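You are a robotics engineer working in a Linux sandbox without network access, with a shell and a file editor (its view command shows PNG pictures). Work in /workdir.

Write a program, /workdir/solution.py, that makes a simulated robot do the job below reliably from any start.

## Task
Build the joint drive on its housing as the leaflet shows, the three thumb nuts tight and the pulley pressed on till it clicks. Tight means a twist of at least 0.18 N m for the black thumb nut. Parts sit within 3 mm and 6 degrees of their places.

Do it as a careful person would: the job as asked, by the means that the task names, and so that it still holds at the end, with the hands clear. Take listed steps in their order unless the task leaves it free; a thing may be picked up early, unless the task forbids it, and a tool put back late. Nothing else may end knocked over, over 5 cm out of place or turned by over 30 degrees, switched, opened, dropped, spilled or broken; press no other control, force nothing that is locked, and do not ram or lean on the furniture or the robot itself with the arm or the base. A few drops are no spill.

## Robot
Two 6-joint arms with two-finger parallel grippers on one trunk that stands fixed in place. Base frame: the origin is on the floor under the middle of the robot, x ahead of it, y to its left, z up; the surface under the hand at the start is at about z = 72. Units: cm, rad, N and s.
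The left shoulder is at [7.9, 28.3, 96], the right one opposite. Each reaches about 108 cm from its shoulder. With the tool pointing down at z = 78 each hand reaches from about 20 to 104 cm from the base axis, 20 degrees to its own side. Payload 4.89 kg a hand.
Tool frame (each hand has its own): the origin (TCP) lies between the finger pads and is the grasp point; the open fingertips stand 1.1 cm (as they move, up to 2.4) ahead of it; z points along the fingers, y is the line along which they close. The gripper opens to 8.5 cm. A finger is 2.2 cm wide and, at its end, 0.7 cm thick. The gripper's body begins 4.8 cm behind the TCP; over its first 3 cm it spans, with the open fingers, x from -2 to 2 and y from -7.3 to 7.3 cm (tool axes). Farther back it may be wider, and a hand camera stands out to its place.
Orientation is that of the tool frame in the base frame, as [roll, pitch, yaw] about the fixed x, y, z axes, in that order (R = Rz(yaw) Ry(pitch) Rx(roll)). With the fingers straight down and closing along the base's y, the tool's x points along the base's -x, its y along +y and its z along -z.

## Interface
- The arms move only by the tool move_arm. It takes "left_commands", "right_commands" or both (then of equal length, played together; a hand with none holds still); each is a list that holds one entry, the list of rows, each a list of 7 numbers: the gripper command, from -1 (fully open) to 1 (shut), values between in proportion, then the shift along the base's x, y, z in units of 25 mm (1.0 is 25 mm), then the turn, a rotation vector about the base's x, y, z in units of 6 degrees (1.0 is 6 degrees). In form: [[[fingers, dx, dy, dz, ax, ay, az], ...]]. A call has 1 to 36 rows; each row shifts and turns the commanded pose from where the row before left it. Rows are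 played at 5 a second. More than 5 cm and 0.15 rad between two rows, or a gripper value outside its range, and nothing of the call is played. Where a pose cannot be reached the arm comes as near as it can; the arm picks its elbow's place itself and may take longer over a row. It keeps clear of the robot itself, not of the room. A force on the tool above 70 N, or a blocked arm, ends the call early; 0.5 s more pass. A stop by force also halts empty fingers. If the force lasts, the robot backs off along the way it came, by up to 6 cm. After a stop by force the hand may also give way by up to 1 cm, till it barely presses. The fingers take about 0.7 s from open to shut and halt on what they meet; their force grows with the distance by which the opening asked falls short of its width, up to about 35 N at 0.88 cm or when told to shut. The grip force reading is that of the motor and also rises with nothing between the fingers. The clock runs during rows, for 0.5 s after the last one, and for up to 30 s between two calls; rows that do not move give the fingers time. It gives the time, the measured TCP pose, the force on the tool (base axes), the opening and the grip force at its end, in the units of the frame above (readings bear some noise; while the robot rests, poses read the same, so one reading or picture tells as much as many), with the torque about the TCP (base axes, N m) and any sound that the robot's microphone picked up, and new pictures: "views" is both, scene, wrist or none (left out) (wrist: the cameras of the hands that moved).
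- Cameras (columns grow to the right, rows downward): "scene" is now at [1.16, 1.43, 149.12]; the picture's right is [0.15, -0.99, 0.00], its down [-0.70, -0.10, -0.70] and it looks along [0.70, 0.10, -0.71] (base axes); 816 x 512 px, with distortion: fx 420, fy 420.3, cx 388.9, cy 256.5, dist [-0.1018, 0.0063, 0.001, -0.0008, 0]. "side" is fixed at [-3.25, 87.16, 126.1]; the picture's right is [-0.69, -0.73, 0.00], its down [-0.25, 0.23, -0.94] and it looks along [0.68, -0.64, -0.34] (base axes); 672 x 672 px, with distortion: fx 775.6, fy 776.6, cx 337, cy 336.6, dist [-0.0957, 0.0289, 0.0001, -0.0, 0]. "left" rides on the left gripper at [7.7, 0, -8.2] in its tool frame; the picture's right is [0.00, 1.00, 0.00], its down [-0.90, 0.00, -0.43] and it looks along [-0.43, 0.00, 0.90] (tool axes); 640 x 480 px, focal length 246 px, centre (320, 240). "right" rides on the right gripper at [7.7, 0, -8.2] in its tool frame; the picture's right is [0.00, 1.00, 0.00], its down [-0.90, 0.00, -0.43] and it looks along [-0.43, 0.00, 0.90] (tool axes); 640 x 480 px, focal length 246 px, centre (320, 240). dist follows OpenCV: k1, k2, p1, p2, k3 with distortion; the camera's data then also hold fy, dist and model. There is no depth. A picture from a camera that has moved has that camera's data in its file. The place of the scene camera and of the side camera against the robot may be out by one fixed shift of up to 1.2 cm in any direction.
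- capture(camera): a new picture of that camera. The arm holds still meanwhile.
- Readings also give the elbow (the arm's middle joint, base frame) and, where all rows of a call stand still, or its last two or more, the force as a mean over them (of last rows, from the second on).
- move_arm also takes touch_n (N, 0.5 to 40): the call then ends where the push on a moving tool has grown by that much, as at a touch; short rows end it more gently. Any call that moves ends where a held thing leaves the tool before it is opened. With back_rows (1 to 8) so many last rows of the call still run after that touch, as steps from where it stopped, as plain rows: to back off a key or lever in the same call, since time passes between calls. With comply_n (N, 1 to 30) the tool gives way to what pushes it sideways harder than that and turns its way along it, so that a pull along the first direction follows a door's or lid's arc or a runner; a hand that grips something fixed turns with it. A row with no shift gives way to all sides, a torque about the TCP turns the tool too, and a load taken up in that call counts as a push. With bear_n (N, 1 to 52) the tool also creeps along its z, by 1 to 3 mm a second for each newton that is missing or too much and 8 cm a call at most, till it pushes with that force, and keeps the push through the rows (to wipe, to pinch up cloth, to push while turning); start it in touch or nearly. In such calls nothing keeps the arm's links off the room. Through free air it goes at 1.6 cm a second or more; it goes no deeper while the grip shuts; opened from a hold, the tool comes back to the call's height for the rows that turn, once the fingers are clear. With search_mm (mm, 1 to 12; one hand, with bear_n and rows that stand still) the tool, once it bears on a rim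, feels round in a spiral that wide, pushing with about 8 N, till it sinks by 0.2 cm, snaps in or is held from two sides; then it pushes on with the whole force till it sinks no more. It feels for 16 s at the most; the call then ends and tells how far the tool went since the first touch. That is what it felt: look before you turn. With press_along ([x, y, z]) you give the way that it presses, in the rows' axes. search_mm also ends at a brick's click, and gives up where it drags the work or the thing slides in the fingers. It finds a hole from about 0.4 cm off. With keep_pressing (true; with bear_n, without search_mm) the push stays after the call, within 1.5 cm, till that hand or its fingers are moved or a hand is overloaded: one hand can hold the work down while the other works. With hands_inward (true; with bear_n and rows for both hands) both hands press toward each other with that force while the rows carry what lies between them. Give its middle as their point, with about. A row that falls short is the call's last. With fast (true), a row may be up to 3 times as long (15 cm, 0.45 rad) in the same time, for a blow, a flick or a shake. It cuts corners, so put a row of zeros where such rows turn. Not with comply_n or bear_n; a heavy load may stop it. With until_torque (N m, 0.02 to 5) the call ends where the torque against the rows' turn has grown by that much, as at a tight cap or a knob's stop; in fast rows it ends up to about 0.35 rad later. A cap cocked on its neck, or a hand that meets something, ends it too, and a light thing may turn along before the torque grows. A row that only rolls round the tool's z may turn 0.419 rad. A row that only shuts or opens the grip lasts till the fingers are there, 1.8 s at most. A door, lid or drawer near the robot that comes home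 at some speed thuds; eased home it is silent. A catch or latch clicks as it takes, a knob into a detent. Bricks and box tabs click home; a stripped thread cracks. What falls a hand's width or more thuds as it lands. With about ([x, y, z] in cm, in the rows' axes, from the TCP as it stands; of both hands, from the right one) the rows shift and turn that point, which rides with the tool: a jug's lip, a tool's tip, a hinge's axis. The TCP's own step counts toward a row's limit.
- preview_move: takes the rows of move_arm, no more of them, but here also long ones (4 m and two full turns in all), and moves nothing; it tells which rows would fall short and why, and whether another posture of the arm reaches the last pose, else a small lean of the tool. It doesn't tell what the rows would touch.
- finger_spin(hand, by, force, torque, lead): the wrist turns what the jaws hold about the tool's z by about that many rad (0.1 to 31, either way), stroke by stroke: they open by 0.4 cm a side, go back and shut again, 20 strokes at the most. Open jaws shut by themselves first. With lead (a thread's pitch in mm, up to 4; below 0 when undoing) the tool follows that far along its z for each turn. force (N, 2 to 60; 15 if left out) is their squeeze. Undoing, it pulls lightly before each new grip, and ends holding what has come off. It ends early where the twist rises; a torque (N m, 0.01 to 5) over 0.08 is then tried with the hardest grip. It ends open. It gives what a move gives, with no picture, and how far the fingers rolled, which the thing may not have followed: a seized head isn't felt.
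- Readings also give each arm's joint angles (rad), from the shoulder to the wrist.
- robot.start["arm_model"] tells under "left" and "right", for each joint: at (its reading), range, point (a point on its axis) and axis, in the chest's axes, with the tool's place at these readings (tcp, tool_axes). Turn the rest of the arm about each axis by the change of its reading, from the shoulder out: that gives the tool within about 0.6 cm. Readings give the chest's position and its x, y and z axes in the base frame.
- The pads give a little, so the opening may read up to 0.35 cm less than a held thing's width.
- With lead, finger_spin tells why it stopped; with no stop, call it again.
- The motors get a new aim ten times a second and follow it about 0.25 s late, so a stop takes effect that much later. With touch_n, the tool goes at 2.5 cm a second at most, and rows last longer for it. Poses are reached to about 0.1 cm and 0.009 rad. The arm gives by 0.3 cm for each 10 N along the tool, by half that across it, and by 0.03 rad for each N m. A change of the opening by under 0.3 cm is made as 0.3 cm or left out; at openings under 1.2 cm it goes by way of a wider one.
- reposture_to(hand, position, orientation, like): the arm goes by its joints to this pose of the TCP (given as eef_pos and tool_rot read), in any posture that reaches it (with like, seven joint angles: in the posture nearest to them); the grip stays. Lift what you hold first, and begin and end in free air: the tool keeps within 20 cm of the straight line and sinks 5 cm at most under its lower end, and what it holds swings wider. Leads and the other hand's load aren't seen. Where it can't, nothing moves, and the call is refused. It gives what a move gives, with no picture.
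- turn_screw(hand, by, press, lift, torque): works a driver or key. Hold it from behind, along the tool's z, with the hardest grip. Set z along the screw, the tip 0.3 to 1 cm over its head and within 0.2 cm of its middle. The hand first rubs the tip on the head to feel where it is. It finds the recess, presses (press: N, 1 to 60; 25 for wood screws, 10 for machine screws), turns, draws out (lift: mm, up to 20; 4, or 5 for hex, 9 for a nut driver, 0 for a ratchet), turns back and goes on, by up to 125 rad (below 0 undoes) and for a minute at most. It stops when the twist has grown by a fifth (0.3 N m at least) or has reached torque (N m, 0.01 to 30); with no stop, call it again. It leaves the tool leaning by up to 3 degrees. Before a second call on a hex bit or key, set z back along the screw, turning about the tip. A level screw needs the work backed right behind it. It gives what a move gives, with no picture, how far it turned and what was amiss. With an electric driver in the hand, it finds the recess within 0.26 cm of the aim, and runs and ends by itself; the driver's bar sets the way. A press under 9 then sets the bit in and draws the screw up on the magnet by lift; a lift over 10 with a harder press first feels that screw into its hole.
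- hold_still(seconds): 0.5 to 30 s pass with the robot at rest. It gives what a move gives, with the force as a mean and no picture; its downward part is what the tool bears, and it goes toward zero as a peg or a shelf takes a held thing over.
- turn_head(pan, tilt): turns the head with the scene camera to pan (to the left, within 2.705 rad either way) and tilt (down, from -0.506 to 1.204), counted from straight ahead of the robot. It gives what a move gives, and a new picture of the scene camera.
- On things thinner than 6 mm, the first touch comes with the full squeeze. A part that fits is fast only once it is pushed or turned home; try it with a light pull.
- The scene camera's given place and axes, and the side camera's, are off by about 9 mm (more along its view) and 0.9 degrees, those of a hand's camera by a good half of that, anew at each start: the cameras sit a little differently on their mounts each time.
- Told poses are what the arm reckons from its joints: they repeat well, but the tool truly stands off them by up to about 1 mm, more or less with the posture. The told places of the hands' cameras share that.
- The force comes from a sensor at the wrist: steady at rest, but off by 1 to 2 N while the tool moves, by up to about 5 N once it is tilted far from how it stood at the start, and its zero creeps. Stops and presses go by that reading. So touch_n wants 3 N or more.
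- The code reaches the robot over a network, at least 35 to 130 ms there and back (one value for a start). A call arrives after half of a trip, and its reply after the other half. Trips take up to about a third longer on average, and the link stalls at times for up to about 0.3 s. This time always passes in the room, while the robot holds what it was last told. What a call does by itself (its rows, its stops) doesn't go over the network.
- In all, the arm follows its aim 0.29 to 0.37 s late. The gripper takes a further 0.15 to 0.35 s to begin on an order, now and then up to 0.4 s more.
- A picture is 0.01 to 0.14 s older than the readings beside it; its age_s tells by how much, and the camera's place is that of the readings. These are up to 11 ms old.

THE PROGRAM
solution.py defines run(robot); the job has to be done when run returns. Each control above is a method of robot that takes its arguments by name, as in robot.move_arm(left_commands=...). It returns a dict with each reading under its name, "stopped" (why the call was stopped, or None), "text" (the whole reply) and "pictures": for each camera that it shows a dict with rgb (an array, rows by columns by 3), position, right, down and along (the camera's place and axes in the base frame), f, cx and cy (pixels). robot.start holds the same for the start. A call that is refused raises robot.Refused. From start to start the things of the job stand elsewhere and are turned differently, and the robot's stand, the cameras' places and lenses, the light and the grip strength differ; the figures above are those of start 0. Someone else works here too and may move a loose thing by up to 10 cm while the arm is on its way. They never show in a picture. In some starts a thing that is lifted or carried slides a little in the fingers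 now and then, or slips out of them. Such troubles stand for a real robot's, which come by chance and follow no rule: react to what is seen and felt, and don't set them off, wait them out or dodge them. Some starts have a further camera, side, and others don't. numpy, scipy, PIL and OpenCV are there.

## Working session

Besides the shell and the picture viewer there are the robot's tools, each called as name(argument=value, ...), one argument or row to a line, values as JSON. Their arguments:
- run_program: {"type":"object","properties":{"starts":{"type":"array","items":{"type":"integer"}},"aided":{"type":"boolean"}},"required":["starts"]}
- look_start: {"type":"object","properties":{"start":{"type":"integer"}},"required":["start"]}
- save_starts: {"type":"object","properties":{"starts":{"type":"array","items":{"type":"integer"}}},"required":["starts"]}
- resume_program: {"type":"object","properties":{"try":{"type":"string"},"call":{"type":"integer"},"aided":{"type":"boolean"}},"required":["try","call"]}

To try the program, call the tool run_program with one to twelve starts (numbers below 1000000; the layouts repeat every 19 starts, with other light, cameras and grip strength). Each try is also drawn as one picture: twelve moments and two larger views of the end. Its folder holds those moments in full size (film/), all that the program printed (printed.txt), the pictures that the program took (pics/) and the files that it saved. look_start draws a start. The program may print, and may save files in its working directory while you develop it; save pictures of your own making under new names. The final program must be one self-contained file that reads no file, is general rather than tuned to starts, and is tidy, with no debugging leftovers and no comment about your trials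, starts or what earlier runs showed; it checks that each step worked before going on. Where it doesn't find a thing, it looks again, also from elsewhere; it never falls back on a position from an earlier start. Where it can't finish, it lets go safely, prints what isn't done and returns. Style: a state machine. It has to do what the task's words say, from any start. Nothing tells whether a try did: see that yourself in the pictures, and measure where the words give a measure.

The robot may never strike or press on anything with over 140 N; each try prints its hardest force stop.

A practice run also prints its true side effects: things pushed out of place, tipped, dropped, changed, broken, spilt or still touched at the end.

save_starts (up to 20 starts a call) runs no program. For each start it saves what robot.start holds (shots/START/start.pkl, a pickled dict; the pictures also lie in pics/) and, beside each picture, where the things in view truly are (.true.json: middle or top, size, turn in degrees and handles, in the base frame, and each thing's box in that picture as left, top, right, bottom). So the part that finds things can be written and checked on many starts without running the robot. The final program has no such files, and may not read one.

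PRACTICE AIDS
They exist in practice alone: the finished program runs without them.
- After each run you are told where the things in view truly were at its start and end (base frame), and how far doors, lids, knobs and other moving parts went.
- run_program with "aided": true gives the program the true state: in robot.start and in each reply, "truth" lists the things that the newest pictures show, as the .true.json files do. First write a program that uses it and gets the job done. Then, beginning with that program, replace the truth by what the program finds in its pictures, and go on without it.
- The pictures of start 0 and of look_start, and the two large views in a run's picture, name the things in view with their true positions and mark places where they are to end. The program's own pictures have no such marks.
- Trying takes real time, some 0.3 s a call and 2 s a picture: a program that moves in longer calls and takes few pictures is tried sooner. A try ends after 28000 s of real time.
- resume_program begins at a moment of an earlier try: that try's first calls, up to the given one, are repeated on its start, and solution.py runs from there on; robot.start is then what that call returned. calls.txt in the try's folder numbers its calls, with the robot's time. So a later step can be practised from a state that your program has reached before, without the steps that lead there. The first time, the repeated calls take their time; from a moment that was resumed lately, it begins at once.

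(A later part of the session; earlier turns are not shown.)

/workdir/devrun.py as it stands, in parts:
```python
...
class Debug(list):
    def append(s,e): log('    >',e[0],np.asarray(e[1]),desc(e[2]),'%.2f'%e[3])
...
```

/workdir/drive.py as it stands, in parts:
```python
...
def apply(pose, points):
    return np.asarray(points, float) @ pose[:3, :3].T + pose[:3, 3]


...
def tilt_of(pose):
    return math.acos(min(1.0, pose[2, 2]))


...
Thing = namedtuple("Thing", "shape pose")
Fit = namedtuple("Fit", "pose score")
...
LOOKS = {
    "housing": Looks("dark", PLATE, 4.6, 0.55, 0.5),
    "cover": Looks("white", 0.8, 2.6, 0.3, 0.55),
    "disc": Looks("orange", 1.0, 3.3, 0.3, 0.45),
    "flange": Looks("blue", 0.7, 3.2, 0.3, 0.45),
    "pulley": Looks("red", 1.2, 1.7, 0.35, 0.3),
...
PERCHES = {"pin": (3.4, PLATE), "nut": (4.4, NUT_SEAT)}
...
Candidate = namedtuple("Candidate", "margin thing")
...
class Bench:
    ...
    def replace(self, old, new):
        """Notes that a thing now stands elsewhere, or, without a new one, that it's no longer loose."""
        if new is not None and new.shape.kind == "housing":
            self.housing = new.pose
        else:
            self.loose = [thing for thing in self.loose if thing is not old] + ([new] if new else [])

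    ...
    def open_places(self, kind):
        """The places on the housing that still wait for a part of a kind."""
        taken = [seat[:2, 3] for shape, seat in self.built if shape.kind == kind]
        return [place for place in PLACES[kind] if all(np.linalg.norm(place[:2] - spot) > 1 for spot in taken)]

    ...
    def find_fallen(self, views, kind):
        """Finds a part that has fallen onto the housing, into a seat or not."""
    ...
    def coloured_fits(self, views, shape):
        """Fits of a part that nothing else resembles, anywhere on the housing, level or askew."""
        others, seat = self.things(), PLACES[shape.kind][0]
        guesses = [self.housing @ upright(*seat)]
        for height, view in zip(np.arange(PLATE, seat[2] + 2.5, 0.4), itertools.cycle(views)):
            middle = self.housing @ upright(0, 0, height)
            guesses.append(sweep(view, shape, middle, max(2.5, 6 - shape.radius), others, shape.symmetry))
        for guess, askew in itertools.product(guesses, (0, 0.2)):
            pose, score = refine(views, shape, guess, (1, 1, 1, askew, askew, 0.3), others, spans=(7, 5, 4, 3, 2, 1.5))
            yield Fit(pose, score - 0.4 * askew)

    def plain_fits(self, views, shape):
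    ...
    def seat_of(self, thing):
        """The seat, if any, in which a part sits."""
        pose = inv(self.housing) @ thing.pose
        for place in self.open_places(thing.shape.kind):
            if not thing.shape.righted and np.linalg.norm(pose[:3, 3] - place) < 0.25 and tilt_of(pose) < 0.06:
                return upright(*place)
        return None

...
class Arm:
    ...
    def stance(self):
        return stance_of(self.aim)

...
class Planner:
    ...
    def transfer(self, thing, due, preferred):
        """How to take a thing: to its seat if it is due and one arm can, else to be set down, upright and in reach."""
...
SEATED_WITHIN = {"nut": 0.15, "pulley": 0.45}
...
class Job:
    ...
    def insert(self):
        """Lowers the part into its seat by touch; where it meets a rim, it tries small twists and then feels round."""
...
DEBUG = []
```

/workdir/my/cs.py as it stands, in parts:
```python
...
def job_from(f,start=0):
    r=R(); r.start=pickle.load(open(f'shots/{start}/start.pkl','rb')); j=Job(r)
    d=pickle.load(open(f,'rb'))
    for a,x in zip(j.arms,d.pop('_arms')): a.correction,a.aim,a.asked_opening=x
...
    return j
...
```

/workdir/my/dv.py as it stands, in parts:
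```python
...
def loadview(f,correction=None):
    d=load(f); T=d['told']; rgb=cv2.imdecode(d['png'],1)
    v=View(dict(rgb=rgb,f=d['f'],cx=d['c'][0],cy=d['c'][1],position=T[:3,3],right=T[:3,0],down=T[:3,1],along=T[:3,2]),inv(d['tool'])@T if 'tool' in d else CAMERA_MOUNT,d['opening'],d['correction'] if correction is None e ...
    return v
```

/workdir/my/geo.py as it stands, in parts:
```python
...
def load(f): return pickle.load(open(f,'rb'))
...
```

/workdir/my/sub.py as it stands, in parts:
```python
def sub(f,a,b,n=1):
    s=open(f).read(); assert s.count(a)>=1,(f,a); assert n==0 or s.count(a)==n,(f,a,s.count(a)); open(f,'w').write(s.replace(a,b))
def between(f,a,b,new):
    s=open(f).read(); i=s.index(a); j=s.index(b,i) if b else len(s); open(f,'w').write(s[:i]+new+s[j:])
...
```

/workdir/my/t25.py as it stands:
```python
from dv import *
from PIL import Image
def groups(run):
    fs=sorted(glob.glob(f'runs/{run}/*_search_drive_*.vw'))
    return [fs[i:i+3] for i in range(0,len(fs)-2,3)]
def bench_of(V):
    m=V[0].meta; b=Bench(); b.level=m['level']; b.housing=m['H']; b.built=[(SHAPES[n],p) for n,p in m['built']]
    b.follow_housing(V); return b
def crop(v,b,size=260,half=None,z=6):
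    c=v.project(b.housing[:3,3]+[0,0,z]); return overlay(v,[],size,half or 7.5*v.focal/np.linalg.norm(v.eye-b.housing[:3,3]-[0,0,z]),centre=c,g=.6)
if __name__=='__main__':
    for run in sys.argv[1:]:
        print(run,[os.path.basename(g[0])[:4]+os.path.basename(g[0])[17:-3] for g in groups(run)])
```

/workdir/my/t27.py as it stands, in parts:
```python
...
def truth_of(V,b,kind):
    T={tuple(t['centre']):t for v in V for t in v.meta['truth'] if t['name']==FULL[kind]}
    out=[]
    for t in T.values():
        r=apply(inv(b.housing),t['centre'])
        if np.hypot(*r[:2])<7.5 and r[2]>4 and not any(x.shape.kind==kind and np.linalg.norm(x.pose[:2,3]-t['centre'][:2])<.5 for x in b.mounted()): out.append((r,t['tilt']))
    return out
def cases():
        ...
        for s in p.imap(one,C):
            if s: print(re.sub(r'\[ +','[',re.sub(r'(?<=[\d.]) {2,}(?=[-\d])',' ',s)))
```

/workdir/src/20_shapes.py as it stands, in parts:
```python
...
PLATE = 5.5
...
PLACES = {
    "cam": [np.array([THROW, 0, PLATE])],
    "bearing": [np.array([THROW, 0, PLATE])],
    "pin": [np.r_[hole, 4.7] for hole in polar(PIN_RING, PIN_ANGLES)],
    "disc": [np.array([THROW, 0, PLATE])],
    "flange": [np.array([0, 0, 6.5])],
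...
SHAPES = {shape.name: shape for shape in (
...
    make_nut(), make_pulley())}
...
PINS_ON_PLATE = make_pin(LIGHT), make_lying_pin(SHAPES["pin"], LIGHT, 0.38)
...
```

```bash
cd /workdir && cat src/20_shapes.py src/10_geometry.py; cat my/sub.py; nproc
```

```text
# ---------------------------------------------------------------- the parts

PLATE = 5.5
PIN_RING = 4.0
POST_RING = 5.7
SHOULDER = 7.8
STUD_TOP = 9.2
THROW = 0.3
PEG_RING = 2.3
PIN_ANGLES = turns(7)
POST_ANGLES = TAU / 4 + turns(3)
PEG_ANGLES = TAU / 12 + turns(6)

# The parts in the leaflet's order, and the places of their feet on the housing. A nut's is where its thread starts.
PLACES = {
    "cam": [np.array([THROW, 0, PLATE])],
    "bearing": [np.array([THROW, 0, PLATE])],
    "pin": [np.r_[hole, 4.7] for hole in polar(PIN_RING, PIN_ANGLES)],
    "disc": [np.array([THROW, 0, PLATE])],
    "flange": [np.array([0, 0, 6.5])],
    "cover": [np.array([0, 0, SHOULDER])],
    "nut": [np.r_[stud, 9.0] for stud in polar(POST_RING, POST_ANGLES)],
    "pulley": [np.array([0, 0, 9.5])],
}
COUNTS = {kind: len(places) for kind, places in PLACES.items()}
NUT_SEAT, NUT_PITCH = 8.35, 0.1

# How a part's colour differs from what lies beside it, as (lighter, redder, bluer). ANY leaves that open.
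ANY = (0, 0, 0)
DARK, LIGHT = (-0.6, 0, 0), (1.0, 0, 0)
ORANGE, RED, BLUE = (0, 0.6, -0.5), (0, 1.0, -0.1), (0, -0.2, 0.6)
BRASS, STEEL = (0.3, 0, -1.0), (0, -0.5, 1.5)


class Wall:
    """An upright wall round a closed outline. Without height it is a mark or a hole's rim on a flat face."""

    def __init__(self, outline, low, high, tint, hollow=False, axis=None):
        ahead = unit(np.roll(outline, -1, 0) - np.roll(outline, 1, 0))
        self.outline, self.low, self.high, self.tint, self.axis = outline, low, high, tint, axis
        self.outward = ahead[:, ::-1] * ([-1, 1] if hollow else [1, -1])

    def samples(self, eye):
        """Points of the wall's silhouette, with the way along it and the way out of the part."""
        facing = ((eye[:2] - self.outline) * self.outward).sum(1) > 0
        lower, upper = facing == (eye[2] > self.low), facing == (eye[2] < self.high)
        chosen = np.r_[np.flatnonzero(lower), np.flatnonzero(upper)]
        points = np.c_[self.outline[chosen], np.repeat([self.low, self.high], [lower.sum(), upper.sum()])]
        outward = np.c_[self.outward[chosen], np.zeros(len(points))]
        along = np.cross(outward, [0, 0, 1])
        if self.axis is not None and self.high - self.low > 0.7:
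            centre, radius = self.axis
            offset = eye[:2] - centre
            distance = np.linalg.norm(offset)
            if distance > 3 * radius:
                heights = np.arange(self.low + 0.15, self.high - 0.1, 0.2)
                angles = math.atan2(offset[1], offset[0]) + np.array([-1, 1]) * math.acos(radius / distance)
                flank = np.repeat(polar(1, angles), len(heights), 0)
                points = np.r_[points, np.c_[centre + radius * flank, np.tile(heights, 2)]]
                outward = np.r_[outward, np.c_[flank, np.zeros(len(flank))]]
                along = np.r_[along, np.tile([0, 0, 1], (len(flank), 1))]
        return points, along, outward


def round_wall(centre, radius, low, high, tint, hollow=False):
    outline = np.asarray(centre) + polar(radius, turns(int(14 + 20 * radius)))
    return Wall(outline, low, high, tint, hollow, None if hollow else (np.asarray(centre), radius))


def rim(centre, radius, height, tint):
    return round_wall(centre, radius, height, height, tint, hollow=True)


class Shape:
    """A kind of thing: the walls that pictures show of it, and columns (x, y, r, low, high) that fill it.

    A part that has fallen over is a shape of its own. Tipped back, it becomes the righted shape, whose possible poses
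    in its own frame are its stands.
    """

    def __init__(self, name, walls, columns, symmetry=TAU, righted=None, stand=None):
        self.name, self.walls, self.columns, self.symmetry = name, walls, np.array(columns, float), symmetry
        self.kind, self.righted = righted.kind if righted else name, righted
        self.stands = [upright(0, 0, 0, yaw) @ stand for yaw in turns(round(TAU / symmetry))] if righted else []
        self.radius = (np.hypot(*self.columns[:, :2].T) + self.columns[:, 2]).max()
        self.height = self.columns[:, 4].max()
        x, y, radius, low, high = self.columns.T[:, :, None, None]
        ring = polar(1, turns(12)).T
        self.rims = np.stack(np.broadcast_arrays(x + radius * ring[0], y + radius * ring[1],
                                                 np.concatenate([low, high], 1)), -1).reshape(-1, 24, 3)

    def edges(self, eye):
        """The edges seen from a point in the shape's frame: points, along, outward and tint of each sample."""
        parts = [wall.samples(eye) for wall in self.walls]
        points, along, outward = (np.concatenate(field) for field in zip(*parts))
        counts = [len(part[0]) for part in parts]
        tints = np.repeat([wall.tint for wall in self.walls], counts, 0)
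        flat = np.repeat([wall.low == wall.high for wall in self.walls], counts)
        lifted = points + np.where(flat[:, None], 0.05 * unit(eye - points), 0.1 * outward)
        hidden = hits_columns(self.columns, eye, lifted, 0, 1)
        hidden |= ~flat & hits_columns(self.columns, eye, lifted, 1, 9)
        return points[~hidden], along[~hidden], outward[~hidden], tints[~hidden]


class Toppled(Shape):
    """A part that rests tipped about its y, with the point at a height on its axis over the origin."""

    def __init__(self, name, part, tilt, height, righted, symmetry=TAU):
        self.part, self.inner = part, frame(turn=(0, tilt, 0)) @ frame((0, 0, -height))
        self.inner[2, 3] -= apply(self.inner, part.rims)[..., 2].min()
        columns = [(*face.mean(0)[:2], 0.85 * rims[:, 1].max(), rims[:, 2].min(), rims[:, 2].max())
                   for rims in apply(self.inner, part.rims) for face in np.split(rims, 2)]
        stand = self.inner @ inv(righted.inner) if isinstance(righted, Toppled) else self.inner
        super().__init__(name, [], columns, symmetry, righted, stand)

    def edges(self, eye):
        points, along, outward, tints = self.part.edges(apply(inv(self.inner), eye))
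        turn = self.inner[:3, :3].T
        return apply(self.inner, points), along @ turn, outward @ turn, tints


def make_housing(open_holes, covered=False):
    posts = polar(POST_RING, POST_ANGLES)
    stack = [(0.76, 0.04, 3.5), (0.87, 3.5, PLATE), (0.675, PLATE, SHOULDER)]
    walls = [round_wall((0, 0), 5.085, 4.3, PLATE, DARK)]
    walls += [round_wall(post, *piece, DARK) for post in posts for piece in stack]
    walls += [rim(polar(PIN_RING, PIN_ANGLES[k]), 0.5, PLATE, LIGHT) for k in open_holes]
    columns = [(0, 0, 5.1, 4.3, PLATE), (0, 0, 2.8, 0.6, 4.3), (0, 0, 0.35, PLATE, PLATE + 1.7)]
    columns += [(*post, *piece) for post in posts for piece in stack + [(0.3, SHOULDER, STUD_TOP)]]
    if covered:
        cover = make_cover(SHOULDER)
        walls, columns = walls + cover.walls, columns + list(cover.columns)
    return Shape("housing", walls, columns)


def make_cam():
    keyhole = polar(0.41, turns(28))
    keyhole[:, 0] = np.minimum(keyhole[:, 0], 0.29) - THROW
    walls = [round_wall((0, 0), 0.96, 0.08, 0.95, BRASS), Wall(keyhole, 0.95, 0.95, LIGHT, hollow=True)]
    return Shape("cam", walls, [(0, 0, 0.96, 0, 0.95)])


def make_bearing():
    walls = [round_wall((0, 0), 1.4, 1.0, 1.0, RED), rim((0, 0), 1.2, 1.0, RED)]
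    return Shape("bearing", walls, [(0, 0, 1.6, 0, 1.0)], 0)


def make_pin(tint):
    return Shape("pin", [round_wall((0, 0), 0.39, 2.4, 2.4, tint)], [(0, 0, 0.5, 0, 2.2), (0, 0, 0.39, 2.2, 2.4)], 0)


def make_lying_pin(pin, tint, half_width):
    """The pin's flanks mirror what it lies on, so what shows of it is a band along its top."""
    corners = np.array([(1, -1), (1, 1), (-1, 1), (-1, -1)]) * (1.1, half_width)
    band = np.concatenate([np.linspace(a, b, count, endpoint=False)
                           for a, b, count in zip(corners, np.roll(corners, -1, 0), (4, 12, 4, 12))])
    return Shape("lying pin", [Wall(band, 0.7, 0.7, tint)], [(x, 0, 0.5, 0, 0.7) for x in (-0.7, 0, 0.7)],
                 TAU / 2, pin, frame((-1.2, 0, 0.5), (0, TAU / 4, 0)))


def make_disc():
    angles = turns(120)
    outline = polar(3.48 - 0.29 * np.cos(6 * angles) - 0.035 * np.cos(12 * angles), angles)
    columns = [(0, 0, 3.1, 0, 1.0)] + [(*lobe, 1.1, 0, 1.0) for lobe in polar(2.6, PEG_ANGLES)]
    columns += [(*peg, 0.4, 1.0, 2.2) for peg in polar(PEG_RING, PEG_ANGLES)]
    return Shape("disc", [Wall(outline, 0, 1.0, ORANGE), rim((0, 0), 1.62, 1.0, ANY)], columns, TAU / 6)


def make_flange():
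    walls = [round_wall((0, 0), 3.4, 0, 0.7, BLUE)]
    walls += [rim(hole, 0.73, 0.7, BLUE) for hole in polar(PEG_RING, PEG_ANGLES)]
    return Shape("flange", walls, [(0, 0, 3.4, 0, 0.7), (0, 0, 1.2, 0.7, 3.0), (0, 0, 0.6, 3.0, 4.2)], TAU / 6)


def make_cover(foot=0.0):
    flank = np.linspace((2.12, -1.1), (POST_RING, -0.89), 16, endpoint=False)
    end = (POST_RING, 0) + polar(0.89, np.linspace(-TAU / 4, TAU / 4, 13))
    arm = np.r_[flank, end, flank[::-1] * (1, -1), polar(2.39, np.radians(np.linspace(36, 84, 9)))]
    outline = np.concatenate([arm @ upright(0, 0, 0, angle)[:2, :2].T for angle in POST_ANGLES])
    face, boss = foot + 0.6, foot + 1.76
    walls = [Wall(outline, foot, face, ANY), rim((0, 0), 1.23, boss, ANY)]
    walls += [rim(hole, 0.34, face, LIGHT) for hole in polar(POST_RING, POST_ANGLES)]
    columns = [(0, 0, 2.35, foot, face), (0, 0, 1.9, face, boss)]
    columns += [(*polar(out, angle), 0.87, foot, face)
                for angle in POST_ANGLES for out in np.linspace(2.7, POST_RING, 5)]
    return Shape("cover", walls, columns, TAU / 3)


def make_nut():
    angles = turns(64)
    walls = [Wall(polar(1.21 + 0.073 * np.cos(8 * angles), angles), 0.95, 2.0, DARK), rim((0, 0), 0.34, 2.0, LIGHT)]
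    return Shape("nut", walls, [(0, 0, 1.19, 0.95, 2.0), (0, 0, 0.7, 0, 0.95)], TAU / 8)


def make_toppled_nuts(nut):
    angles = turns(64)
    knob = Wall(polar(1.21 - 0.073 * np.cos(8 * angles), angles), 0.95, 2.0, DARK, axis=(np.zeros(2), 1.22))
    neck = [round_wall((0, 0), 0.72, 0.05, 0.95, BRASS), round_wall((0, 0), 0.7, 0, 0, BRASS)]
    part = Shape("nut", [knob, *neck], nut.columns)
    lying = Toppled("lying nut", part, TAU / 4, 1.45, nut)
    leaning = Toppled("leaning nut", part, 1.07, 1.45, nut)
    return lying, leaning, Toppled("upturned nut", part, TAU / 2, 0, lying, TAU / 8)


def make_pulley():
    walls = [round_wall((0, 0), 1.79, 0.07, 1.59, RED), rim((0, 0), 0.62, 1.59, RED)]
    return Shape("pulley", walls, [(0, 0, 1.79, 0, 1.59)], 0)


SHAPES = {shape.name: shape for shape in (
    make_housing(range(7)), make_cam(), make_bearing(), make_pin(ANY), make_disc(), make_flange(), make_cover(),
    make_nut(), make_pulley())}
SHAPES.update({shape.name: shape for shape in (
    make_lying_pin(SHAPES["pin"], STEEL, 0.28), *make_toppled_nuts(SHAPES["nut"]))})
PINS_ON_PLATE = make_pin(LIGHT), make_lying_pin(SHAPES["pin"], LIGHT, 0.38)


def shapes_of(kind):
    return [shape for shape in SHAPES.values() if shape.kind == kind]


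# ---------------------------------------------------------------- geometry

DOWN = np.diag([-1.0, 1.0, -1.0])


def frame(position=(0, 0, 0), turn=(0, 0, 0)):
    """A 4 x 4 pose from a position and a rotation vector."""
    pose = np.eye(4)
    pose[:3, :3] = Rotation.from_rotvec(turn).as_matrix()
    pose[:3, 3] = position
    return pose


def upright(x, y, z, yaw=0.0):
    return frame((x, y, z), (0, 0, yaw))


def step_between(one, other):
    """The shift and the rotation vector, in base axes, that lead from one pose to another."""
    return np.r_[other[:3, 3] - one[:3, 3], Rotation.from_matrix(other[:3, :3] @ one[:3, :3].T).as_rotvec()]


def stepped(pose, step):
    """A pose shifted, and turned about its own origin, in base axes."""
    result = frame(turn=step[3:]) @ pose
    result[:3, 3] = pose[:3, 3] + step[:3]
    return result


def mean_pose(poses):
    poses = np.array(poses)
    return frame(poses[:, :3, 3].mean(0), Rotation.from_matrix(poses[:, :3, :3]).mean().as_rotvec())


def turned_by(pose, yaw):
    """A pose turned about the vertical through its origin."""
    return upright(*pose[:3, 3], yaw) @ frame(-pose[:3, 3]) @ pose


def apply(pose, points):
    return np.asarray(points, float) @ pose[:3, :3].T + pose[:3, 3]


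def yaw_of(pose):
    return math.atan2(pose[1, 0], pose[0, 0])


def tilt_of(pose):
    return math.acos(min(1.0, pose[2, 2]))


def wrap(angle, period=TAU):
    return (angle + period / 2) % period - period / 2


def turns(count):
    return np.arange(count) * TAU / count


def polar(radius, angle):
    return np.stack([radius * np.cos(angle), radius * np.sin(angle)], -1)


def unit(vectors):
    return vectors / np.maximum(np.linalg.norm(vectors, axis=-1, keepdims=True), 1e-9)


def tool_frame(stance):
    """The tool's pose for a stance (x, y, z, yaw, lean); a lean points the fingers away from the camera."""
    x, y, z, yaw, lean = stance
    pose = upright(x, y, z, yaw) @ frame(turn=(0, -lean, 0))
    pose[:3, :3] = pose[:3, :3] @ DOWN
    return pose


def stance_of(pose):
    yaw = math.atan2(-pose[0, 1], pose[1, 1])
    lean = math.atan2(pose[:2, 2] @ polar(1, yaw), -pose[2, 2])
    return np.array([*pose[:3, 3], yaw, lean])


def tip_reach(opening):
    """How far the fingertips stand ahead of the TCP at an opening."""
    return math.sqrt(5.75 ** 2 - (opening / 2 - 0.56) ** 2) - 3.35


def hits_columns(columns, eye, points, near, far, grow=0.0):
    """Whether the lines eye + t (point - eye), near < t < far, meet upright columns (x, y, r, low, high)."""
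    if len(columns) == 0:
        return np.zeros(len(points), bool)
    way = (points - eye)[:, None, :]
    rise = np.where(np.abs(way[..., 2]) < 1e-6, 1e-6, way[..., 2])
    t_low, t_high = (columns[:, 3] - grow - eye[2]) / rise, (columns[:, 4] + grow - eye[2]) / rise
    first, last = np.maximum(np.minimum(t_low, t_high), near), np.minimum(np.maximum(t_low, t_high), far)
    offset = columns[:, :2] - eye[:2]
    nearest = (offset * way[..., :2]).sum(-1) / np.maximum((way[..., :2] ** 2).sum(-1), 1e-9)
    miss = np.clip(nearest, first, np.maximum(first, last))[..., None] * way[..., :2] - offset
    return ((first < last) & ((miss ** 2).sum(-1) < (columns[:, 2] + grow) ** 2)).any(1)


def hits_boxes(boxes, eye, points):
    """Whether the lines from the eye to the points pass through boxes (least corner, greatest corner)."""
    way = (points - eye)[:, None, :]
    way = np.where(np.abs(way) < 1e-6, 1e-6, way)
    one, other = (boxes[:, 0] - eye) / way, (boxes[:, 1] - eye) / way
    first, last = np.minimum(one, other).max(-1), np.maximum(one, other).min(-1)
    return (np.maximum(first, 0) < np.minimum(last, 1)).any(1)


def finger_boxes(opening):
    """Boxes round the two fingers and the gripper's body, in the tool frame."""
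    half, tip = opening / 2, tip_reach(opening)
    side = [((-1.15, half, tip - 3.9), (1.15, half + 0.8, tip + 0.05)),
            ((-1.0, half + 0.5, tip - 3.9), (1.0, half + 1.5, tip - 1.6)),
            ((-2.0, half - 0.3, tip - 6.0), (2.0, half + 3.2, tip - 3.7)),
            ((-2.0, 0.0, -8.0), (2.0, 5.9 + 0.35 * half, -3.6))]
    mirrored = [((a[0], -b[1], a[2]), (b[0], -a[1], b[2])) for a, b in side]
    return np.array(side + mirrored)
def sub(f,a,b,n=1):
    s=open(f).read(); assert s.count(a)>=1,(f,a); assert n==0 or s.count(a)==n,(f,a,s.count(a)); open(f,'w').write(s.replace(a,b))
def between(f,a,b,new):
    s=open(f).read(); i=s.index(a); j=s.index(b,i) if b else len(s); open(f,'w').write(s[:i]+new+s[j:])
J='src/60_job.py'; B='src/35_bench.py'; P='src/50_plan.py'; A='src/40_arm.py'; S='src/20_shapes.py'; V='src/30_vision.py'
2
```

```bash
cd /workdir && time OMP_NUM_THREADS=1 python3 my/t27.py 2>&1 | cut -c1-190
```

```text
030_start1 0047 cam      2.3s cam        m 0.49 at [1.7 1.1 6. ] tilt   0 err 0.2 ok   | [1.7 1.2 5.9]t0
030_start1 0072 cam      2.3s cam        m 0.49 at [0.9 -4.3 6. ] tilt   0 err 0.1 ok   | [0.9 -4.3 5.9]t180
030_start1 0097 cam      2.4s cam        m 0.51 at [0.6 -1.9 6. ] tilt   0 err 0.2 ok   | [0.5 -1.9 5.9]t0
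030_start1 0135 bearing  0.7s bearing    m 0.62 at [1. 2. 6.5] tilt  22 err 0.2 ok   | [0.9 2. 6.4]t23
030_start1 0179 bearing  0.7s bearing    m 0.73 at [0.2 -0. 6. ] tilt   0 err 0.0 ok   seated | [0.2 0. 6. ]t0
030_start1 0195 pin      1.1s pin        m 0.07 at [-0.4 -2.5 6.7] tilt   0 err 0.1 ok   | [-0.4 -2.4 6.7]t0
030_start1 0334 pin      0.9s lying pin  m-0.04 at [0.2 -3.3 6. ] tilt   0 err 0.2 MISS | [0.1 -3.2 5.8]t90
030_start1 0349 pin      0.9s lying pin  m-0.02 at [0.3 -3.3 6. ] tilt   0 err 0.2 MISS | [0.1 -3.2 5.9]t90 [-2.4 -3.5 5.9]t90
030_start1 0450 pin      1.0s lying pin  m-0.09 at [0.3 -3.1 6. ] tilt   0 err 0.2 MISS | [0.1 -3. 6. ]t90
030_start1 0593 pin      0.9s lying pin  m 0.10 at [0.3 -3. 6. ] tilt   0 err 0.2 ok   | [0.1 -3. 5.9]t90
030_start10 0092 pin      1.0s lying pin  m 0.04 at [-0. -2.8 6. ] tilt   0 err 0.1 ok   | [-0.1 -2.8 6. ]t90
030_start10 0180 pin      1.0s lying pin  m 0.07 at [0.2 -2.1 6. ] tilt   0 err 0.2 ok   | [0.1 -2.1 5.9]t90
030_start10 0196 pin      1.0s lying pin  m 0.05 at [0.3 -2.1 6. ] tilt   0 err 0.2 ok   | [-1.6 -1.3 6.3]t120 [0.1 -2.1 5.9]t90
030_start10 0269 pin      1.0s lying pin  m 0.06 at [-1.1 -1.7 6. ] tilt   0 err 0.1 ok   | [-1.2 -1.8 6. ]t90
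030_start10 0324 pin      1.0s lying pin  m 0.15 at [-4.1 -1.1 6. ] tilt   0 err 0.1 ok   | [-4.1 -1.1 5.9]t90
030_start10 0449 pin      1.0s pin        m 0.32 at [-1.7 -2.3 6.7] tilt   0 err 0.1 ok   | [-4.1 -1.2 5.9]t90 [-1.7 -2.4 6.6]t0
030_start10 0535 pin      1.0s pin        m 0.39 at [-1.7 -1.6 6.7] tilt   0 err 0.0 ok   | [-4.2 -1.2 6. ]t90 [-1.7 -1.6 6.7]t0
030_start10 0627 pin      0.9s lying pin  m 0.10 at [-4.1 -1.1 6. ] tilt   0 err 0.1 ok   | [-4.2 -1.2 5.9]t90
030_start13 0129 pin      1.0s pin        m-0.27 at [-0.2 4.5 6.7] tilt   0 err 9.0 none | 
030_start13 0228 disc     2.2s disc       m 0.43 at [2.5 1.2 8.2] tilt   0 err 0.1 ok   | [2.6 1.2 8.2]t2
030_start13 0252 disc     2.2s disc       m 0.41 at [0.3 0. 6.7] tilt   0 err 0.1 ok   seated | [0.2 0. 6.6]t0
030_start13 0269 flange   2.9s flange     m 0.45 at [-0.1 1.5 9.9] tilt   0 err 0.1 ok   | [-0. 1.5 9.7]t0
030_start13 0294 flange   2.9s flange     m 0.48 at [0.8 0.4 9.9] tilt   0 err 0.2 ok   | [0.8 0.4 9.7]t0
030_start13 0319 flange   3.0s flange     m 0.44 at [-1.2 -2.3 9.8] tilt  12 err 0.1 ok   | [-1.2 -2.3 9.7]t12
030_start13 0357 cover   14.3s cover      m 0.39 at [-0. 0. 8.7] tilt   0 err 1.4 ok   seated | [1.2 -0.7 8.6]t0
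030_start14 0232 disc     2.0s disc       m 0.28 at [-0.4 0.1 7.5] tilt  13 err 0.2 ok   | [-0.4 0.1 7.3]t13
030_start14 0333 disc     2.0s disc       m 0.28 at [-0.5 0.3 7.5] tilt  13 err 0.3 ok   | [-0.4 0.3 7.3]t14
030_start15 0177 flange   2.9s flange     m 0.50 at [-2.2 -0.5 9.9] tilt   0 err 0.3 ok   | [-2.2 -0.5 9.6]t1
030_start15 0202 flange   3.0s flange     m 0.47 at [0.3 0.3 9.4] tilt   0 err 0.3 ok   | [0.2 0.3 9.1]t2
030_start15 0241 cover   14.4s cover      m-0.02 at [-0. 0. 5.1] tilt  10 err 9.0 none | 
030_start16 0247 cover   11.7s cover      m 0.02 at [1.3 -0.6 11.3] tilt  15 err 1.5 ok   | [2.6 -1.1 10.9]t15 [4.4 -1. 7.9]t40
030_start16 0304 cover   13.6s cover      m-0.29 at [-0.4 -0.5 7.1] tilt   0 err 4.8 MISS | [4.3 -1. 7.7]t40
030_start17 0269 nut      1.0s nut        m-0.11 at [-3.8 -2.4 9.3] tilt   0 err 0.1 MISS | [-3.8 -2.3 9.4]t0
030_start17 0356 nut      1.0s nut        m 0.41 at [-0. 5.7 10. ] tilt   0 err 0.1 ok   seated | [0.1 5.7 10. ]t0
030_start17 0381 pulley   1.2s pulley     m-0.20 at [3.2 -2.3 10.3] tilt   0 err 9.0 none | 
030_start18 0160 bearing  0.6s bearing    m-0.14 at [0.4 0.6 6.4] tilt   0 err 9.0 none | 
030_start2 0046 cam      2.3s cam        m 0.56 at [2.9 -1.5 6. ] tilt   0 err 0.2 ok   | [3. -1.6 5.9]t180
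030_start2 0070 cam      2.4s cam        m 0.51 at [0.5 0. 6.8] tilt  18 err 0.1 ok   | [0.5 -0. 6.7]t158
030_start2 0095 cam      2.4s cam        m 0.52 at [0.5 2.3 6. ] tilt   0 err 0.1 ok   | [0.5 2.3 5.9]t0
030_start2 0132 bearing  0.7s bearing    m 0.67 at [0.3 -0.1 6.6] tilt  19 err 0.1 ok   | [0.4 -0.1 6.5]t19
030_start2 0400 disc     2.0s disc       m 0.37 at [0.8 -0.6 8. ] tilt   6 err 0.1 ok   | [0.9 -0.7 7.9]t8
030_start2 0445 disc     2.0s disc       m 0.32 at [-0.3 -0.4 7.5] tilt  13 err 0.1 ok   | [-0.3 -0.5 7.4]t13
030_start2 0473 disc     2.1s disc       m 0.36 at [-0.1 -0.5 7.4] tilt  12 err 0.2 ok   | [0. -0.6 7.3]t13
030_start2 0529 disc     2.1s disc       m 0.44 at [0.4 -2.6 8.2] tilt   0 err 0.2 ok   | [0.5 -2.7 8.1]t1
030_start2 0554 disc     2.0s disc       m 0.40 at [-0.3 0.7 8. ] tilt   8 err 0.1 ok   | [-0.3 0.7 7.9]t9
030_start2 0599 disc     2.1s disc       m 0.43 at [0.3 -0. 6.7] tilt   0 err 0.2 ok   seated | [0.4 -0.1 6.5]t0
030_start6 0109 bearing  0.7s bearing    m 0.60 at [-0.5 -0.2 6.7] tilt  30 err 0.1 ok   | [-0.6 -0.2 6.6]t30
030_start6 0154 bearing  0.6s bearing    m 0.75 at [2.7 -2.3 6. ] tilt   0 err 0.1 ok   | [2.6 -2.3 6.1]t180
030_start6 0178 bearing  0.7s bearing    m 0.75 at [0.3 -0. 6. ] tilt   0 err 0.1 ok   seated | [0.2 0. 6.1]t180
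030_start6 0194 pin      1.0s pin        m-0.24 at [-4.1 -2.2 6.7] tilt   0 err 9.0 none | 
030_start6 0209 pin      1.0s pin        m 0.07 at [-3.6 1.8 5.9] tilt   0 err 0.1 ok   seated | [-3.6 1.8 6. ]t0
030_start6 0224 pin      1.0s pin        m 0.12 at [-0.9 -3.9 5.9] tilt   0 err 0.1 ok   seated | [-0.9 -3.8 5.9]t0
030_start6 0240 pin      1.0s lying pin  m-0.29 at [-1.7 4.6 6. ] tilt   0 err 9.0 none | 
030_start6 0256 pin      1.0s lying pin  m 0.00 at [0.2 -2.8 6. ] tilt   0 err 0.2 ok   | [0.1 -2.8 6.1]t90
030_start6 0322 pin      0.9s lying pin  m-0.05 at [0.2 -2.9 6. ] tilt   0 err 0.2 MISS | [0.1 -2.8 6.1]t90
030_start6 0465 pin      0.9s lying pin  m-0.11 at [0.2 -2.8 6. ] tilt   0 err 0.2 MISS | [0.1 -2.7 5.9]t90
030_start7 0046 cam      2.4s cam        m 0.55 at [1.7 0.5 6. ] tilt   0 err 0.1 ok   | [1.6 0.5 6. ]t0
030_start7 0108 cam      2.4s cam        m 0.52 at [0.3 2. 6. ] tilt   0 err 0.1 ok   | [0.4 2. 6. ]t0
030_start7 0133 cam      2.4s cam        m 0.04 at [0.3 -0. 5.1] tilt   0 err 9.0 WRONG | 
030_start9 0101 pin      1.0s pin        m-0.29 at [-3.7 -1.7 6.7] tilt   0 err 9.0 none | 
030_start9 0184 pin      1.0s lying pin  m 0.05 at [-1.4 2. 6. ] tilt   0 err 0.4 ok   | [-1.4 1.9 6.4]t59
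030_start9 0200 pin      1.0s pin        m-0.22 at [-4.1 -2.1 6.7] tilt   0 err 4.5 MISS | [-0.6 0.4 7.7]t0
030_start9 0396 pin      1.0s pin        m 0.17 at [-2. -0.2 6.7] tilt   0 err 0.1 ok   | [-2. -0.1 6.6]t0
030_start9 0490 pin      1.0s pin        m 0.32 at [-2. -0.2 6.7] tilt   0 err 0.1 ok   | [-3.7 1.7 5.9]t180 [-2. -0.2 6.7]t0
030_start9 0547 pin      1.0s pin        m 0.23 at [-1.9 -0.2 6.7] tilt   0 err 0.1 ok   | [-2. -0.1 6.7]t0
030_start9 0575 pin      1.0s pin        m 0.31 at [-2. -0.2 6.7] tilt   0 err 0.1 ok   | [-2. -0.2 6.7]t0
030_start9 0642 pin      1.0s pin        m 0.31 at [-2. -0.2 6.7] tilt   0 err 0.0 ok   | [-2. -0.2 6.7]t0 [3.6 0.5 6. ]t90
030_start9 0667 pin      1.0s pin        m 0.37 at [0.1 -2.2 6.7] tilt   0 err 0.1 ok   | [0.1 -2.2 6.6]t0 [3.6 0.5 5.9]t90
030_start9 0712 pin      1.0s lying pin  m 0.10 at [1. -1.9 6. ] tilt   0 err 0.1 ok   | [1. -2. 6.]t90 [3.6 0.5 6. ]t90
030_start9 0740 pin      1.0s lying pin  m 0.03 at [3.5 0.6 6. ] tilt   0 err 0.2 ok   | [1. -2. 6.]t90 [3.6 0.5 6. ]t90
real	1m19.702s
user	2m29.607s
sys	0m7.172s
```

```bash
cd /workdir && python3 - <<'E'
import sys; sys.path.insert(0,'my')
from sub import *
between(B,"    def find_fallen(self","    def coloured_fits",'''    def find_fallen(self, views, kind):
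        """Finds a part that has fallen onto the housing, into a seat or not."""
        fits, share = (self.plain_fits, 0.7) if kind in PERCHES else (self.coloured_fits, 1.0)
        candidates = [Candidate(score - share * LOOKS[shape.name].score, Thing(shape, pose))
                      for shape in (PINS_ON_PLATE if kind == "pin" else [SHAPES[kind]])
                      for pose, score in fits(views, shape) if pose[2, 3] > self.level + PLACES["pin"][0][2] - 0.1]
        best = max(candidates, key=lambda candidate: candidate.margin, default=None)
        DEBUG.append(("fallen " + best.thing.shape.name, [tilt_of(best.thing.pose)], inv(self.housing) @ best.thing.pose, best.margin) if best else ("fallen", [0], np.eye(4), -1))
        return best.thing if best and best.margin > 0 else None

''')
E
cat build.sh; cat my/cs.py; cat my/dv.py
```

```text
#!/bin/bash
cd /workdir; cat src/*.py | grep -v DEBUG > final.py; (cat src/*.py; echo; echo "DEBUG = []") > drive.py
from dv import *
import drive
class R: pass
def job_from(f,start=0):
    r=R(); r.start=pickle.load(open(f'shots/{start}/start.pkl','rb')); j=Job(r)
    d=pickle.load(open(f,'rb'))
    for a,x in zip(j.arms,d.pop('_arms')): a.correction,a.aim,a.asked_opening=x
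    k=d.pop('_arm'); j.arm=None if k is None else j.arms[k]; d.pop('_n'); j.__dict__.update(d); j.planner.bench=j.bench; j.bench.__dict__.setdefault("blocked",[])
    return j
if __name__=='__main__':
  for f in ('runs/022_start41/state_0458_carry.pkl','runs/022_start42/state_0053_carry.pkl'):
    j=job_from(f); o=j.planner.seatings(j.thing,j.in_hand); print(j.arm.name,len(o),desc(j.bench.housing))
    print(np.array([(j.arm.posture(x.stance)[1],j.arm.posture(raised(x.stance,4.5))[1]) for x in o]).T[:,::4])
import sys; sys.path.insert(0,'/workdir'); sys.path.insert(0,'/workdir/my')
from drive import *
from geo import load, sheet, gam
import time, glob, pickle, os
np.set_printoptions(precision=3,suppress=True,linewidth=200)
CAMERA_MOUNT = frame((7.68, 0, -8.22), (0, -0.4443, 0)) @ frame(turn=(0, 0, TAU / 4))
NAMES={'pin holder':'rack','drive housing':'housing','brass cam':'cam','ball bearing':'bearing','orange lobed disc':'disc','steel pin':'pin','blue output flange':'flange','white cover':'cover','black thumb nut':'nut','red pulley':'pulley','leaflet':'leaflet'}
def overlay(view,items,size=500,half=None,g=.75,centre=None):
    """items: list of (shape,pose,others)"""
    E=[view.match(s,p,o,1.5)+(view.edges(s,p,o)[1],) for s,p,o in items]
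    px=np.concatenate([e[4] for e in E]) if len(E) else np.zeros((0,2))
    if len(px)==0: px=np.array([[220,140],[420,340.]])
    c=(px.min(0)+px.max(0))/2 if centre is None else np.array(centre,float); half=half or max(np.ptp(px,axis=0).max()/2*1.15+6,18); k=size/2/half
    M=np.array([[k,0,size/2-k*c[0]],[0,k,size/2-k*c[1]]])
    im=gam(np.clip(cv2.warpAffine(view.rgb,M,(size,size),flags=cv2.INTER_CUBIC),0,255),g).copy()
    for pts,f,n,w,p in E:
        for a,b,ww in zip(p,f,w):
            ok=ww>.4 and np.linalg.norm(a-b)<.9
            cv2.circle(im,tuple(np.round((M@[*a,1])*16).astype(int)),20,(0,255,0) if ok else (255,0,255),-1,cv2.LINE_AA,4)
    return im
def label(im,t):
    im=im.copy(); cv2.putText(im,t,(3,14),0,.45,(0,0,0),3); cv2.putText(im,t,(3,14),0,.45,(255,255,0),1); return im
def desc(P): return '%.3f %.3f %.3f yaw %.1f tilt %.1f'%(*P[:3,3],math.degrees(yaw_of(P)),math.degrees(tilt_of(P)))
def loadview(f,correction=None):
    d=load(f); T=d['told']; rgb=cv2.imdecode(d['png'],1)
    v=View(dict(rgb=rgb,f=d['f'],cx=d['c'][0],cy=d['c'][1],position=T[:3,3],right=T[:3,0],down=T[:3,1],along=T[:3,2]),inv(d['tool'])@T if 'tool' in d else CAMERA_MOUNT,d['opening'],d['correction'] if correction is None else correction); v.meta=d; v.rgb=rgb.astype(np.float32); v.file=f
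    return v
```

```bash
cd /workdir && python3 - <<'E'
import sys; sys.path.insert(0,'my')
from sub import *
sub(B,'''for pose, score in fits(views, shape) if pose[2, 3] > self.level + PLACES["pin"][0][2] - 0.1]''','''for pose, score in fits(views, shape)]''')
sub(B,'''            yield Fit(pose, score - 0.4 * askew)
''','''            if apply(pose, (0, 0, shape.height / 2))[2] > self.level + PLATE + 0.2:
                yield Fit(pose, score - 0.4 * askew)
''')
E
./build.sh
cat > my/t28.py <<'E'
from t27 import *
class R: pass
def one(a):
    g,kind=a; V=[loadview(f) for f in g]; b=bench_of(V)
    if not b.open_places(kind): return None
    run=os.path.dirname(g[0]); n=os.path.basename(g[0])[:4]; s0=int(run.split('start')[1])
    st=sorted(f for f in glob.glob(run+'/state_*.pkl') if os.path.basename(f)[6:10]<=n)[-1]
    import cs
    j=cs.job_from(st,s0 if os.path.exists(f'shots/{s0}') else 0)
    j.bench.housing=b.housing; j.bench.built=b.built
    j.bench.loose=[t for t in j.bench.loose if np.linalg.norm(t.pose[:2,3]-b.housing[:2,3])>7]
    t=j.bench.find_fallen(V,kind); d=drive.DEBUG[-1]; T=truth_of(V,b,kind)
    s=f"{run[5:]:12s}{n} {kind:7s} m{d[3]:5.2f} "
    if not t: return s+('MISS' if T else 'none')
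    sh=t.shape; c=apply(inv(b.housing)@t.pose,(0,0,.5 if sh.name=='lying pin' else sh.height/2)); err=min([np.linalg.norm(c-r) for r,_ in T],default=9)
    s+=f"{sh.name:9s} {c.round(1)} t{math.degrees(tilt_of(t.pose)):.0f} e{err:.1f} "
    if j.bench.seat_of(t) is not None and kind not in SEATED_WITHIN: return s+'seated'
    j.bench.replace(None,t); t0=time.time(); p=j.planner.transfer(t,False,j.arm)
    if not p: return s+'NOPLAN %.1fs'%(time.time()-t0)
    return s+f"{p.arm.name} w{p.grasp.grip.width} open{p.grasp.opening:.1f} lean{p.grasp.stance[4]:.2f} ->{p.grasp.load.shape.name} askew{p.grasp.load.pose[1,2]:.2f} merit{p.merit:.1f} {time.time()-t0:.1f}s"
if __name__=='__main__':
    C=[c for c in cases() if len(sys.argv)<2 or c[1] in sys.argv[1:]]
    with mp.Pool(2) as p:
        import re
        for s in p.imap(one,C):
            if s: print(re.sub(r'\[ +','[',re.sub(r'(?<=[\d.]) {2,}(?=[-\d])',' ',s)))
E
time OMP_NUM_THREADS=1 python3 my/t28.py 2>&1 | cut -c1-150
```

```text
030_start1 0047 cam     m 0.49 cam       [1.7 1.1 6. ] t0 e0.2 right w1.92 open3.7 lean0.00 ->cam askew0.00 merit2.4 0.5s
030_start1 0072 cam     m 0.49 cam       [0.9 -4.3 6. ] t0 e0.1 right w1.92 open3.7 lean0.00 ->cam askew0.00 merit3.1 0.5s
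030_start1 0097 cam     m 0.51 cam       [0.6 -1.9 6. ] t0 e0.2 right w1.92 open3.7 lean0.00 ->cam askew0.00 merit2.5 0.5s
030_start1 0135 bearing m 0.62 bearing   [1. 2. 6.5] t22 e0.2 right w3.2 open5.0 lean-0.39 ->bearing askew-0.06 merit1.9 0.4s
030_start1 0179 bearing m 0.73 bearing   [0.2 -0. 6. ] t0 e0.0 seated
030_start1 0195 pin     m 0.23 pin       [-0.4 -2.5 6.7] t0 e0.1 left w1.0 open2.8 lean0.00 ->pin askew0.00 merit3.0 2.5s
030_start1 0334 pin     m 0.14 lying pin [0.2 -3.3 6. ] t0 e0.2 right w1.0 open2.8 lean0.25 ->lying pin askew0.00 merit1.7 0.2s
030_start1 0349 pin     m 0.16 lying pin [0.3 -3.3 6. ] t0 e0.2 right w1.0 open2.8 lean0.25 ->lying pin askew0.00 merit1.8 0.2s
030_start1 0450 pin     m 0.09 lying pin [0.3 -3.1 6. ] t0 e0.2 NOPLAN 0.3s
030_start1 0593 pin     m 0.28 lying pin [0.3 -3. 6. ] t0 e0.2 NOPLAN 0.3s
030_start10 0092 pin     m 0.22 lying pin [-0. -2.8 6. ] t0 e0.1 left w2.4 open4.2 lean0.13 ->lying pin askew-0.00 merit1.7 0.3s
030_start10 0180 pin     m 0.25 lying pin [0.2 -2.1 6. ] t0 e0.2 right w2.4 open4.2 lean0.38 ->lying pin askew-0.00 merit1.2 0.3s
030_start10 0196 pin     m 0.23 lying pin [0.3 -2.1 6. ] t0 e0.2 right w2.4 open4.2 lean0.50 ->lying pin askew0.00 merit0.9 0.3s
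030_start10 0269 pin     m 0.24 lying pin [-1.1 -1.7 6. ] t0 e0.1 left w2.4 open4.2 lean0.25 ->lying pin askew0.00 merit1.3 0.3s
030_start10 0324 pin     m 0.33 lying pin [-4.1 -1.1 6. ] t0 e0.1 right w1.0 open2.8 lean0.61 ->pin askew-0.00 merit0.4 0.1s
030_start10 0449 pin     m 0.48 pin       [-1.7 -2.3 6.7] t0 e0.1 right w1.0 open2.8 lean0.00 ->pin askew0.00 merit3.0 1.6s
030_start10 0535 pin     m 0.55 pin       [-1.7 -1.6 6.7] t0 e0.0 left w1.0 open2.8 lean0.00 ->pin askew0.00 merit2.3 1.5s
030_start10 0627 pin     m 0.28 lying pin [-4.1 -1.1 6. ] t0 e0.1 right w1.0 open2.8 lean0.61 ->pin askew-0.00 merit0.3 0.1s
030_start13 0129 pin     m-0.10 none
030_start13 0228 disc    m 0.43 disc      [2.5 1.2 8.2] t0 e0.1 left w5.4 open7.2 lean0.00 ->disc askew0.00 merit3.0 0.1s
030_start13 0252 disc    m 0.41 disc      [0.3 0. 6.7] t0 e0.1 seated
030_start13 0269 flange  m 0.45 flange    [-0.1 1.5 9.9] t0 e0.1 right w2.4 open4.2 lean0.00 ->flange askew0.00 merit3.1 0.4s
030_start13 0294 flange  m 0.48 flange    [0.8 0.4 9.9] t0 e0.2 right w2.4 open4.2 lean0.00 ->flange askew0.00 merit3.1 0.4s
030_start13 0319 flange  m 0.44 flange    [-1.2 -2.3 9.8] t12 e0.1 right w2.4 open4.2 lean0.22 ->flange askew-0.01 merit2.9 0.4s
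030_start13 0357 cover   m 0.39 cover     [-0. 0. 8.7] t0 e1.4 seated
030_start14 0232 disc    m 0.28 disc      [-0.4 0.1 7.5] t13 e0.2 right w5.4 open7.2 lean-0.18 ->disc askew-0.13 merit1.7 0.1s
030_start14 0333 disc    m 0.28 disc      [-0.5 0.3 7.5] t13 e0.3 right w5.4 open7.2 lean0.23 ->disc askew-0.03 merit1.8 0.1s
030_start15 0177 flange  m 0.50 flange    [-2.2 -0.5 9.9] t0 e0.3 right w2.4 open4.2 lean0.00 ->flange askew0.00 merit3.1 0.6s
030_start15 0202 flange  m 0.47 flange    [0.3 0.3 9.4] t0 e0.3 right w2.4 open4.2 lean0.00 ->flange askew0.00 merit3.1 0.6s
030_start15 0241 cover   m-0.34 none
030_start16 0247 cover   m 0.02 cover     [1.3 -0.6 11.3] t15 e1.5 left w3.8 open5.6 lean-0.26 ->cover askew0.02 merit2.8 0.3s
030_start16 0304 cover   m-0.29 MISS
030_start17 0269 nut     m 0.02 nut       [-3.8 -2.4 9.3] t0 e0.1 left w2.4 open4.2 lean0.00 ->nut askew0.00 merit2.8 0.2s
030_start17 0356 nut     m 0.54 nut       [-0. 5.7 10. ] t0 e0.1 left w2.4 open4.2 lean0.00 ->nut askew0.00 merit3.1 0.2s
030_start17 0381 pulley  m-0.20 none
030_start18 0160 bearing m-0.14 none
030_start2 0046 cam     m 0.56 cam       [2.9 -1.5 6. ] t0 e0.2 right w1.92 open3.7 lean0.00 ->cam askew0.00 merit2.9 0.4s
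030_start2 0070 cam     m 0.51 cam       [0.5 0. 6.8] t18 e0.1 right w1.92 open3.7 lean-0.31 ->cam askew-0.01 merit2.2 0.4s
030_start2 0095 cam     m 0.52 cam       [0.5 2.3 6. ] t0 e0.1 right w1.92 open3.7 lean0.00 ->cam askew0.00 merit3.1 0.3s
030_start2 0132 bearing m 0.67 bearing   [0.3 -0.1 6.6] t19 e0.1 right w3.2 open5.0 lean-0.33 ->bearing askew-0.03 merit2.3 0.3s
030_start2 0400 disc    m 0.37 disc      [0.8 -0.6 8. ] t6 e0.1 right w5.4 open7.2 lean0.10 ->disc askew0.05 merit2.5 0.1s
030_start2 0445 disc    m 0.32 disc      [-0.3 -0.4 7.5] t13 e0.1 right w5.4 open7.2 lean-0.21 ->disc askew0.06 merit2.4 0.1s
030_start2 0473 disc    m 0.36 disc      [-0.1 -0.5 7.4] t12 e0.2 left w5.4 open7.2 lean-0.04 ->disc askew0.12 merit1.3 0.1s
030_start2 0529 disc    m 0.44 disc      [0.4 -2.6 8.2] t0 e0.2 left w5.4 open7.2 lean0.12 ->disc askew-0.00 merit2.8 0.1s
030_start2 0554 disc    m 0.40 disc      [-0.3 0.7 8. ] t8 e0.1 left w5.4 open7.2 lean-0.13 ->disc askew-0.05 merit2.2 0.1s
030_start2 0599 disc    m 0.43 disc      [0.3 -0. 6.7] t0 e0.2 seated
030_start6 0109 bearing m 0.60 bearing   [-0.5 -0.2 6.7] t30 e0.1 right w3.2 open5.0 lean0.52 ->bearing askew-0.00 merit2.5 0.3s
030_start6 0154 bearing m 0.75 bearing   [2.7 -2.3 6. ] t0 e0.1 left w3.2 open5.0 lean0.00 ->bearing askew0.00 merit2.7 0.3s
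030_start6 0178 bearing m 0.75 bearing   [0.3 -0. 6. ] t0 e0.1 seated
030_start6 0194 pin     m-0.08 none
030_start6 0209 pin     m 0.23 pin       [-3.6 1.8 5.9] t0 e0.1 seated
030_start6 0224 pin     m 0.28 pin       [-0.9 -3.9 5.9] t0 e0.1 seated
030_start6 0240 pin     m-0.11 none
030_start6 0256 pin     m 0.18 lying pin [0.2 -2.8 6. ] t0 e0.2 NOPLAN 0.2s
030_start6 0322 pin     m 0.13 lying pin [0.2 -2.9 6. ] t0 e0.2 NOPLAN 0.2s
030_start6 0465 pin     m 0.07 lying pin [0.2 -2.8 6. ] t0 e0.2 NOPLAN 0.2s
030_start7 0046 cam     m 0.55 cam       [1.7 0.5 6. ] t0 e0.1 left w1.92 open3.7 lean0.13 ->cam askew0.00 merit2.5 0.3s
030_start7 0108 cam     m 0.52 cam       [0.3 2. 6. ] t0 e0.1 right w1.92 open3.7 lean0.00 ->cam askew0.00 merit2.9 0.4s
030_start7 0133 cam     m-0.11 none
030_start9 0101 pin     m-0.13 none
030_start9 0184 pin     m 0.23 lying pin [-1.4 2. 6. ] t0 e0.4 left w1.0 open2.0 lean-0.79 ->pin askew0.00 merit0.0 0.1s
030_start9 0200 pin     m-0.06 MISS
030_start9 0396 pin     m 0.34 pin       [-2. -0.2 6.7] t0 e0.1 right w1.0 open2.8 lean0.00 ->pin askew0.00 merit2.6 1.6s
030_start9 0490 pin     m 0.49 pin       [-2. -0.2 6.7] t0 e0.1 left w1.0 open2.8 lean0.00 ->pin askew0.00 merit2.7 1.6s
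030_start9 0547 pin     m 0.40 pin       [-1.9 -0.2 6.7] t0 e0.1 right w1.0 open2.8 lean0.00 ->pin askew0.00 merit2.1 1.5s
030_start9 0575 pin     m 0.47 pin       [-2. -0.2 6.7] t0 e0.1 left w1.0 open2.8 lean0.00 ->pin askew0.00 merit2.3 1.5s
030_start9 0642 pin     m 0.47 pin       [-2. -0.2 6.7] t0 e0.0 left w1.0 open2.8 lean0.00 ->pin askew0.00 merit2.3 1.5s
030_start9 0667 pin     m 0.54 pin       [0.1 -2.2 6.7] t0 e0.1 left w1.0 open2.8 lean0.00 ->pin askew0.00 merit2.8 1.6s
030_start9 0712 pin     m 0.28 lying pin [1. -1.9 6. ] t0 e0.1 left w2.4 open3.4 lean0.25 ->lying pin askew0.00 merit0.8 0.3s
030_start9 0740 pin     m 0.21 lying pin [3.5 0.6 6. ] t0 e0.2 right w1.0 open2.8 lean0.63 ->lying pin askew0.00 merit0.5 0.2s
real	1m37.252s
user	3m3.691s
sys	0m8.567s
```

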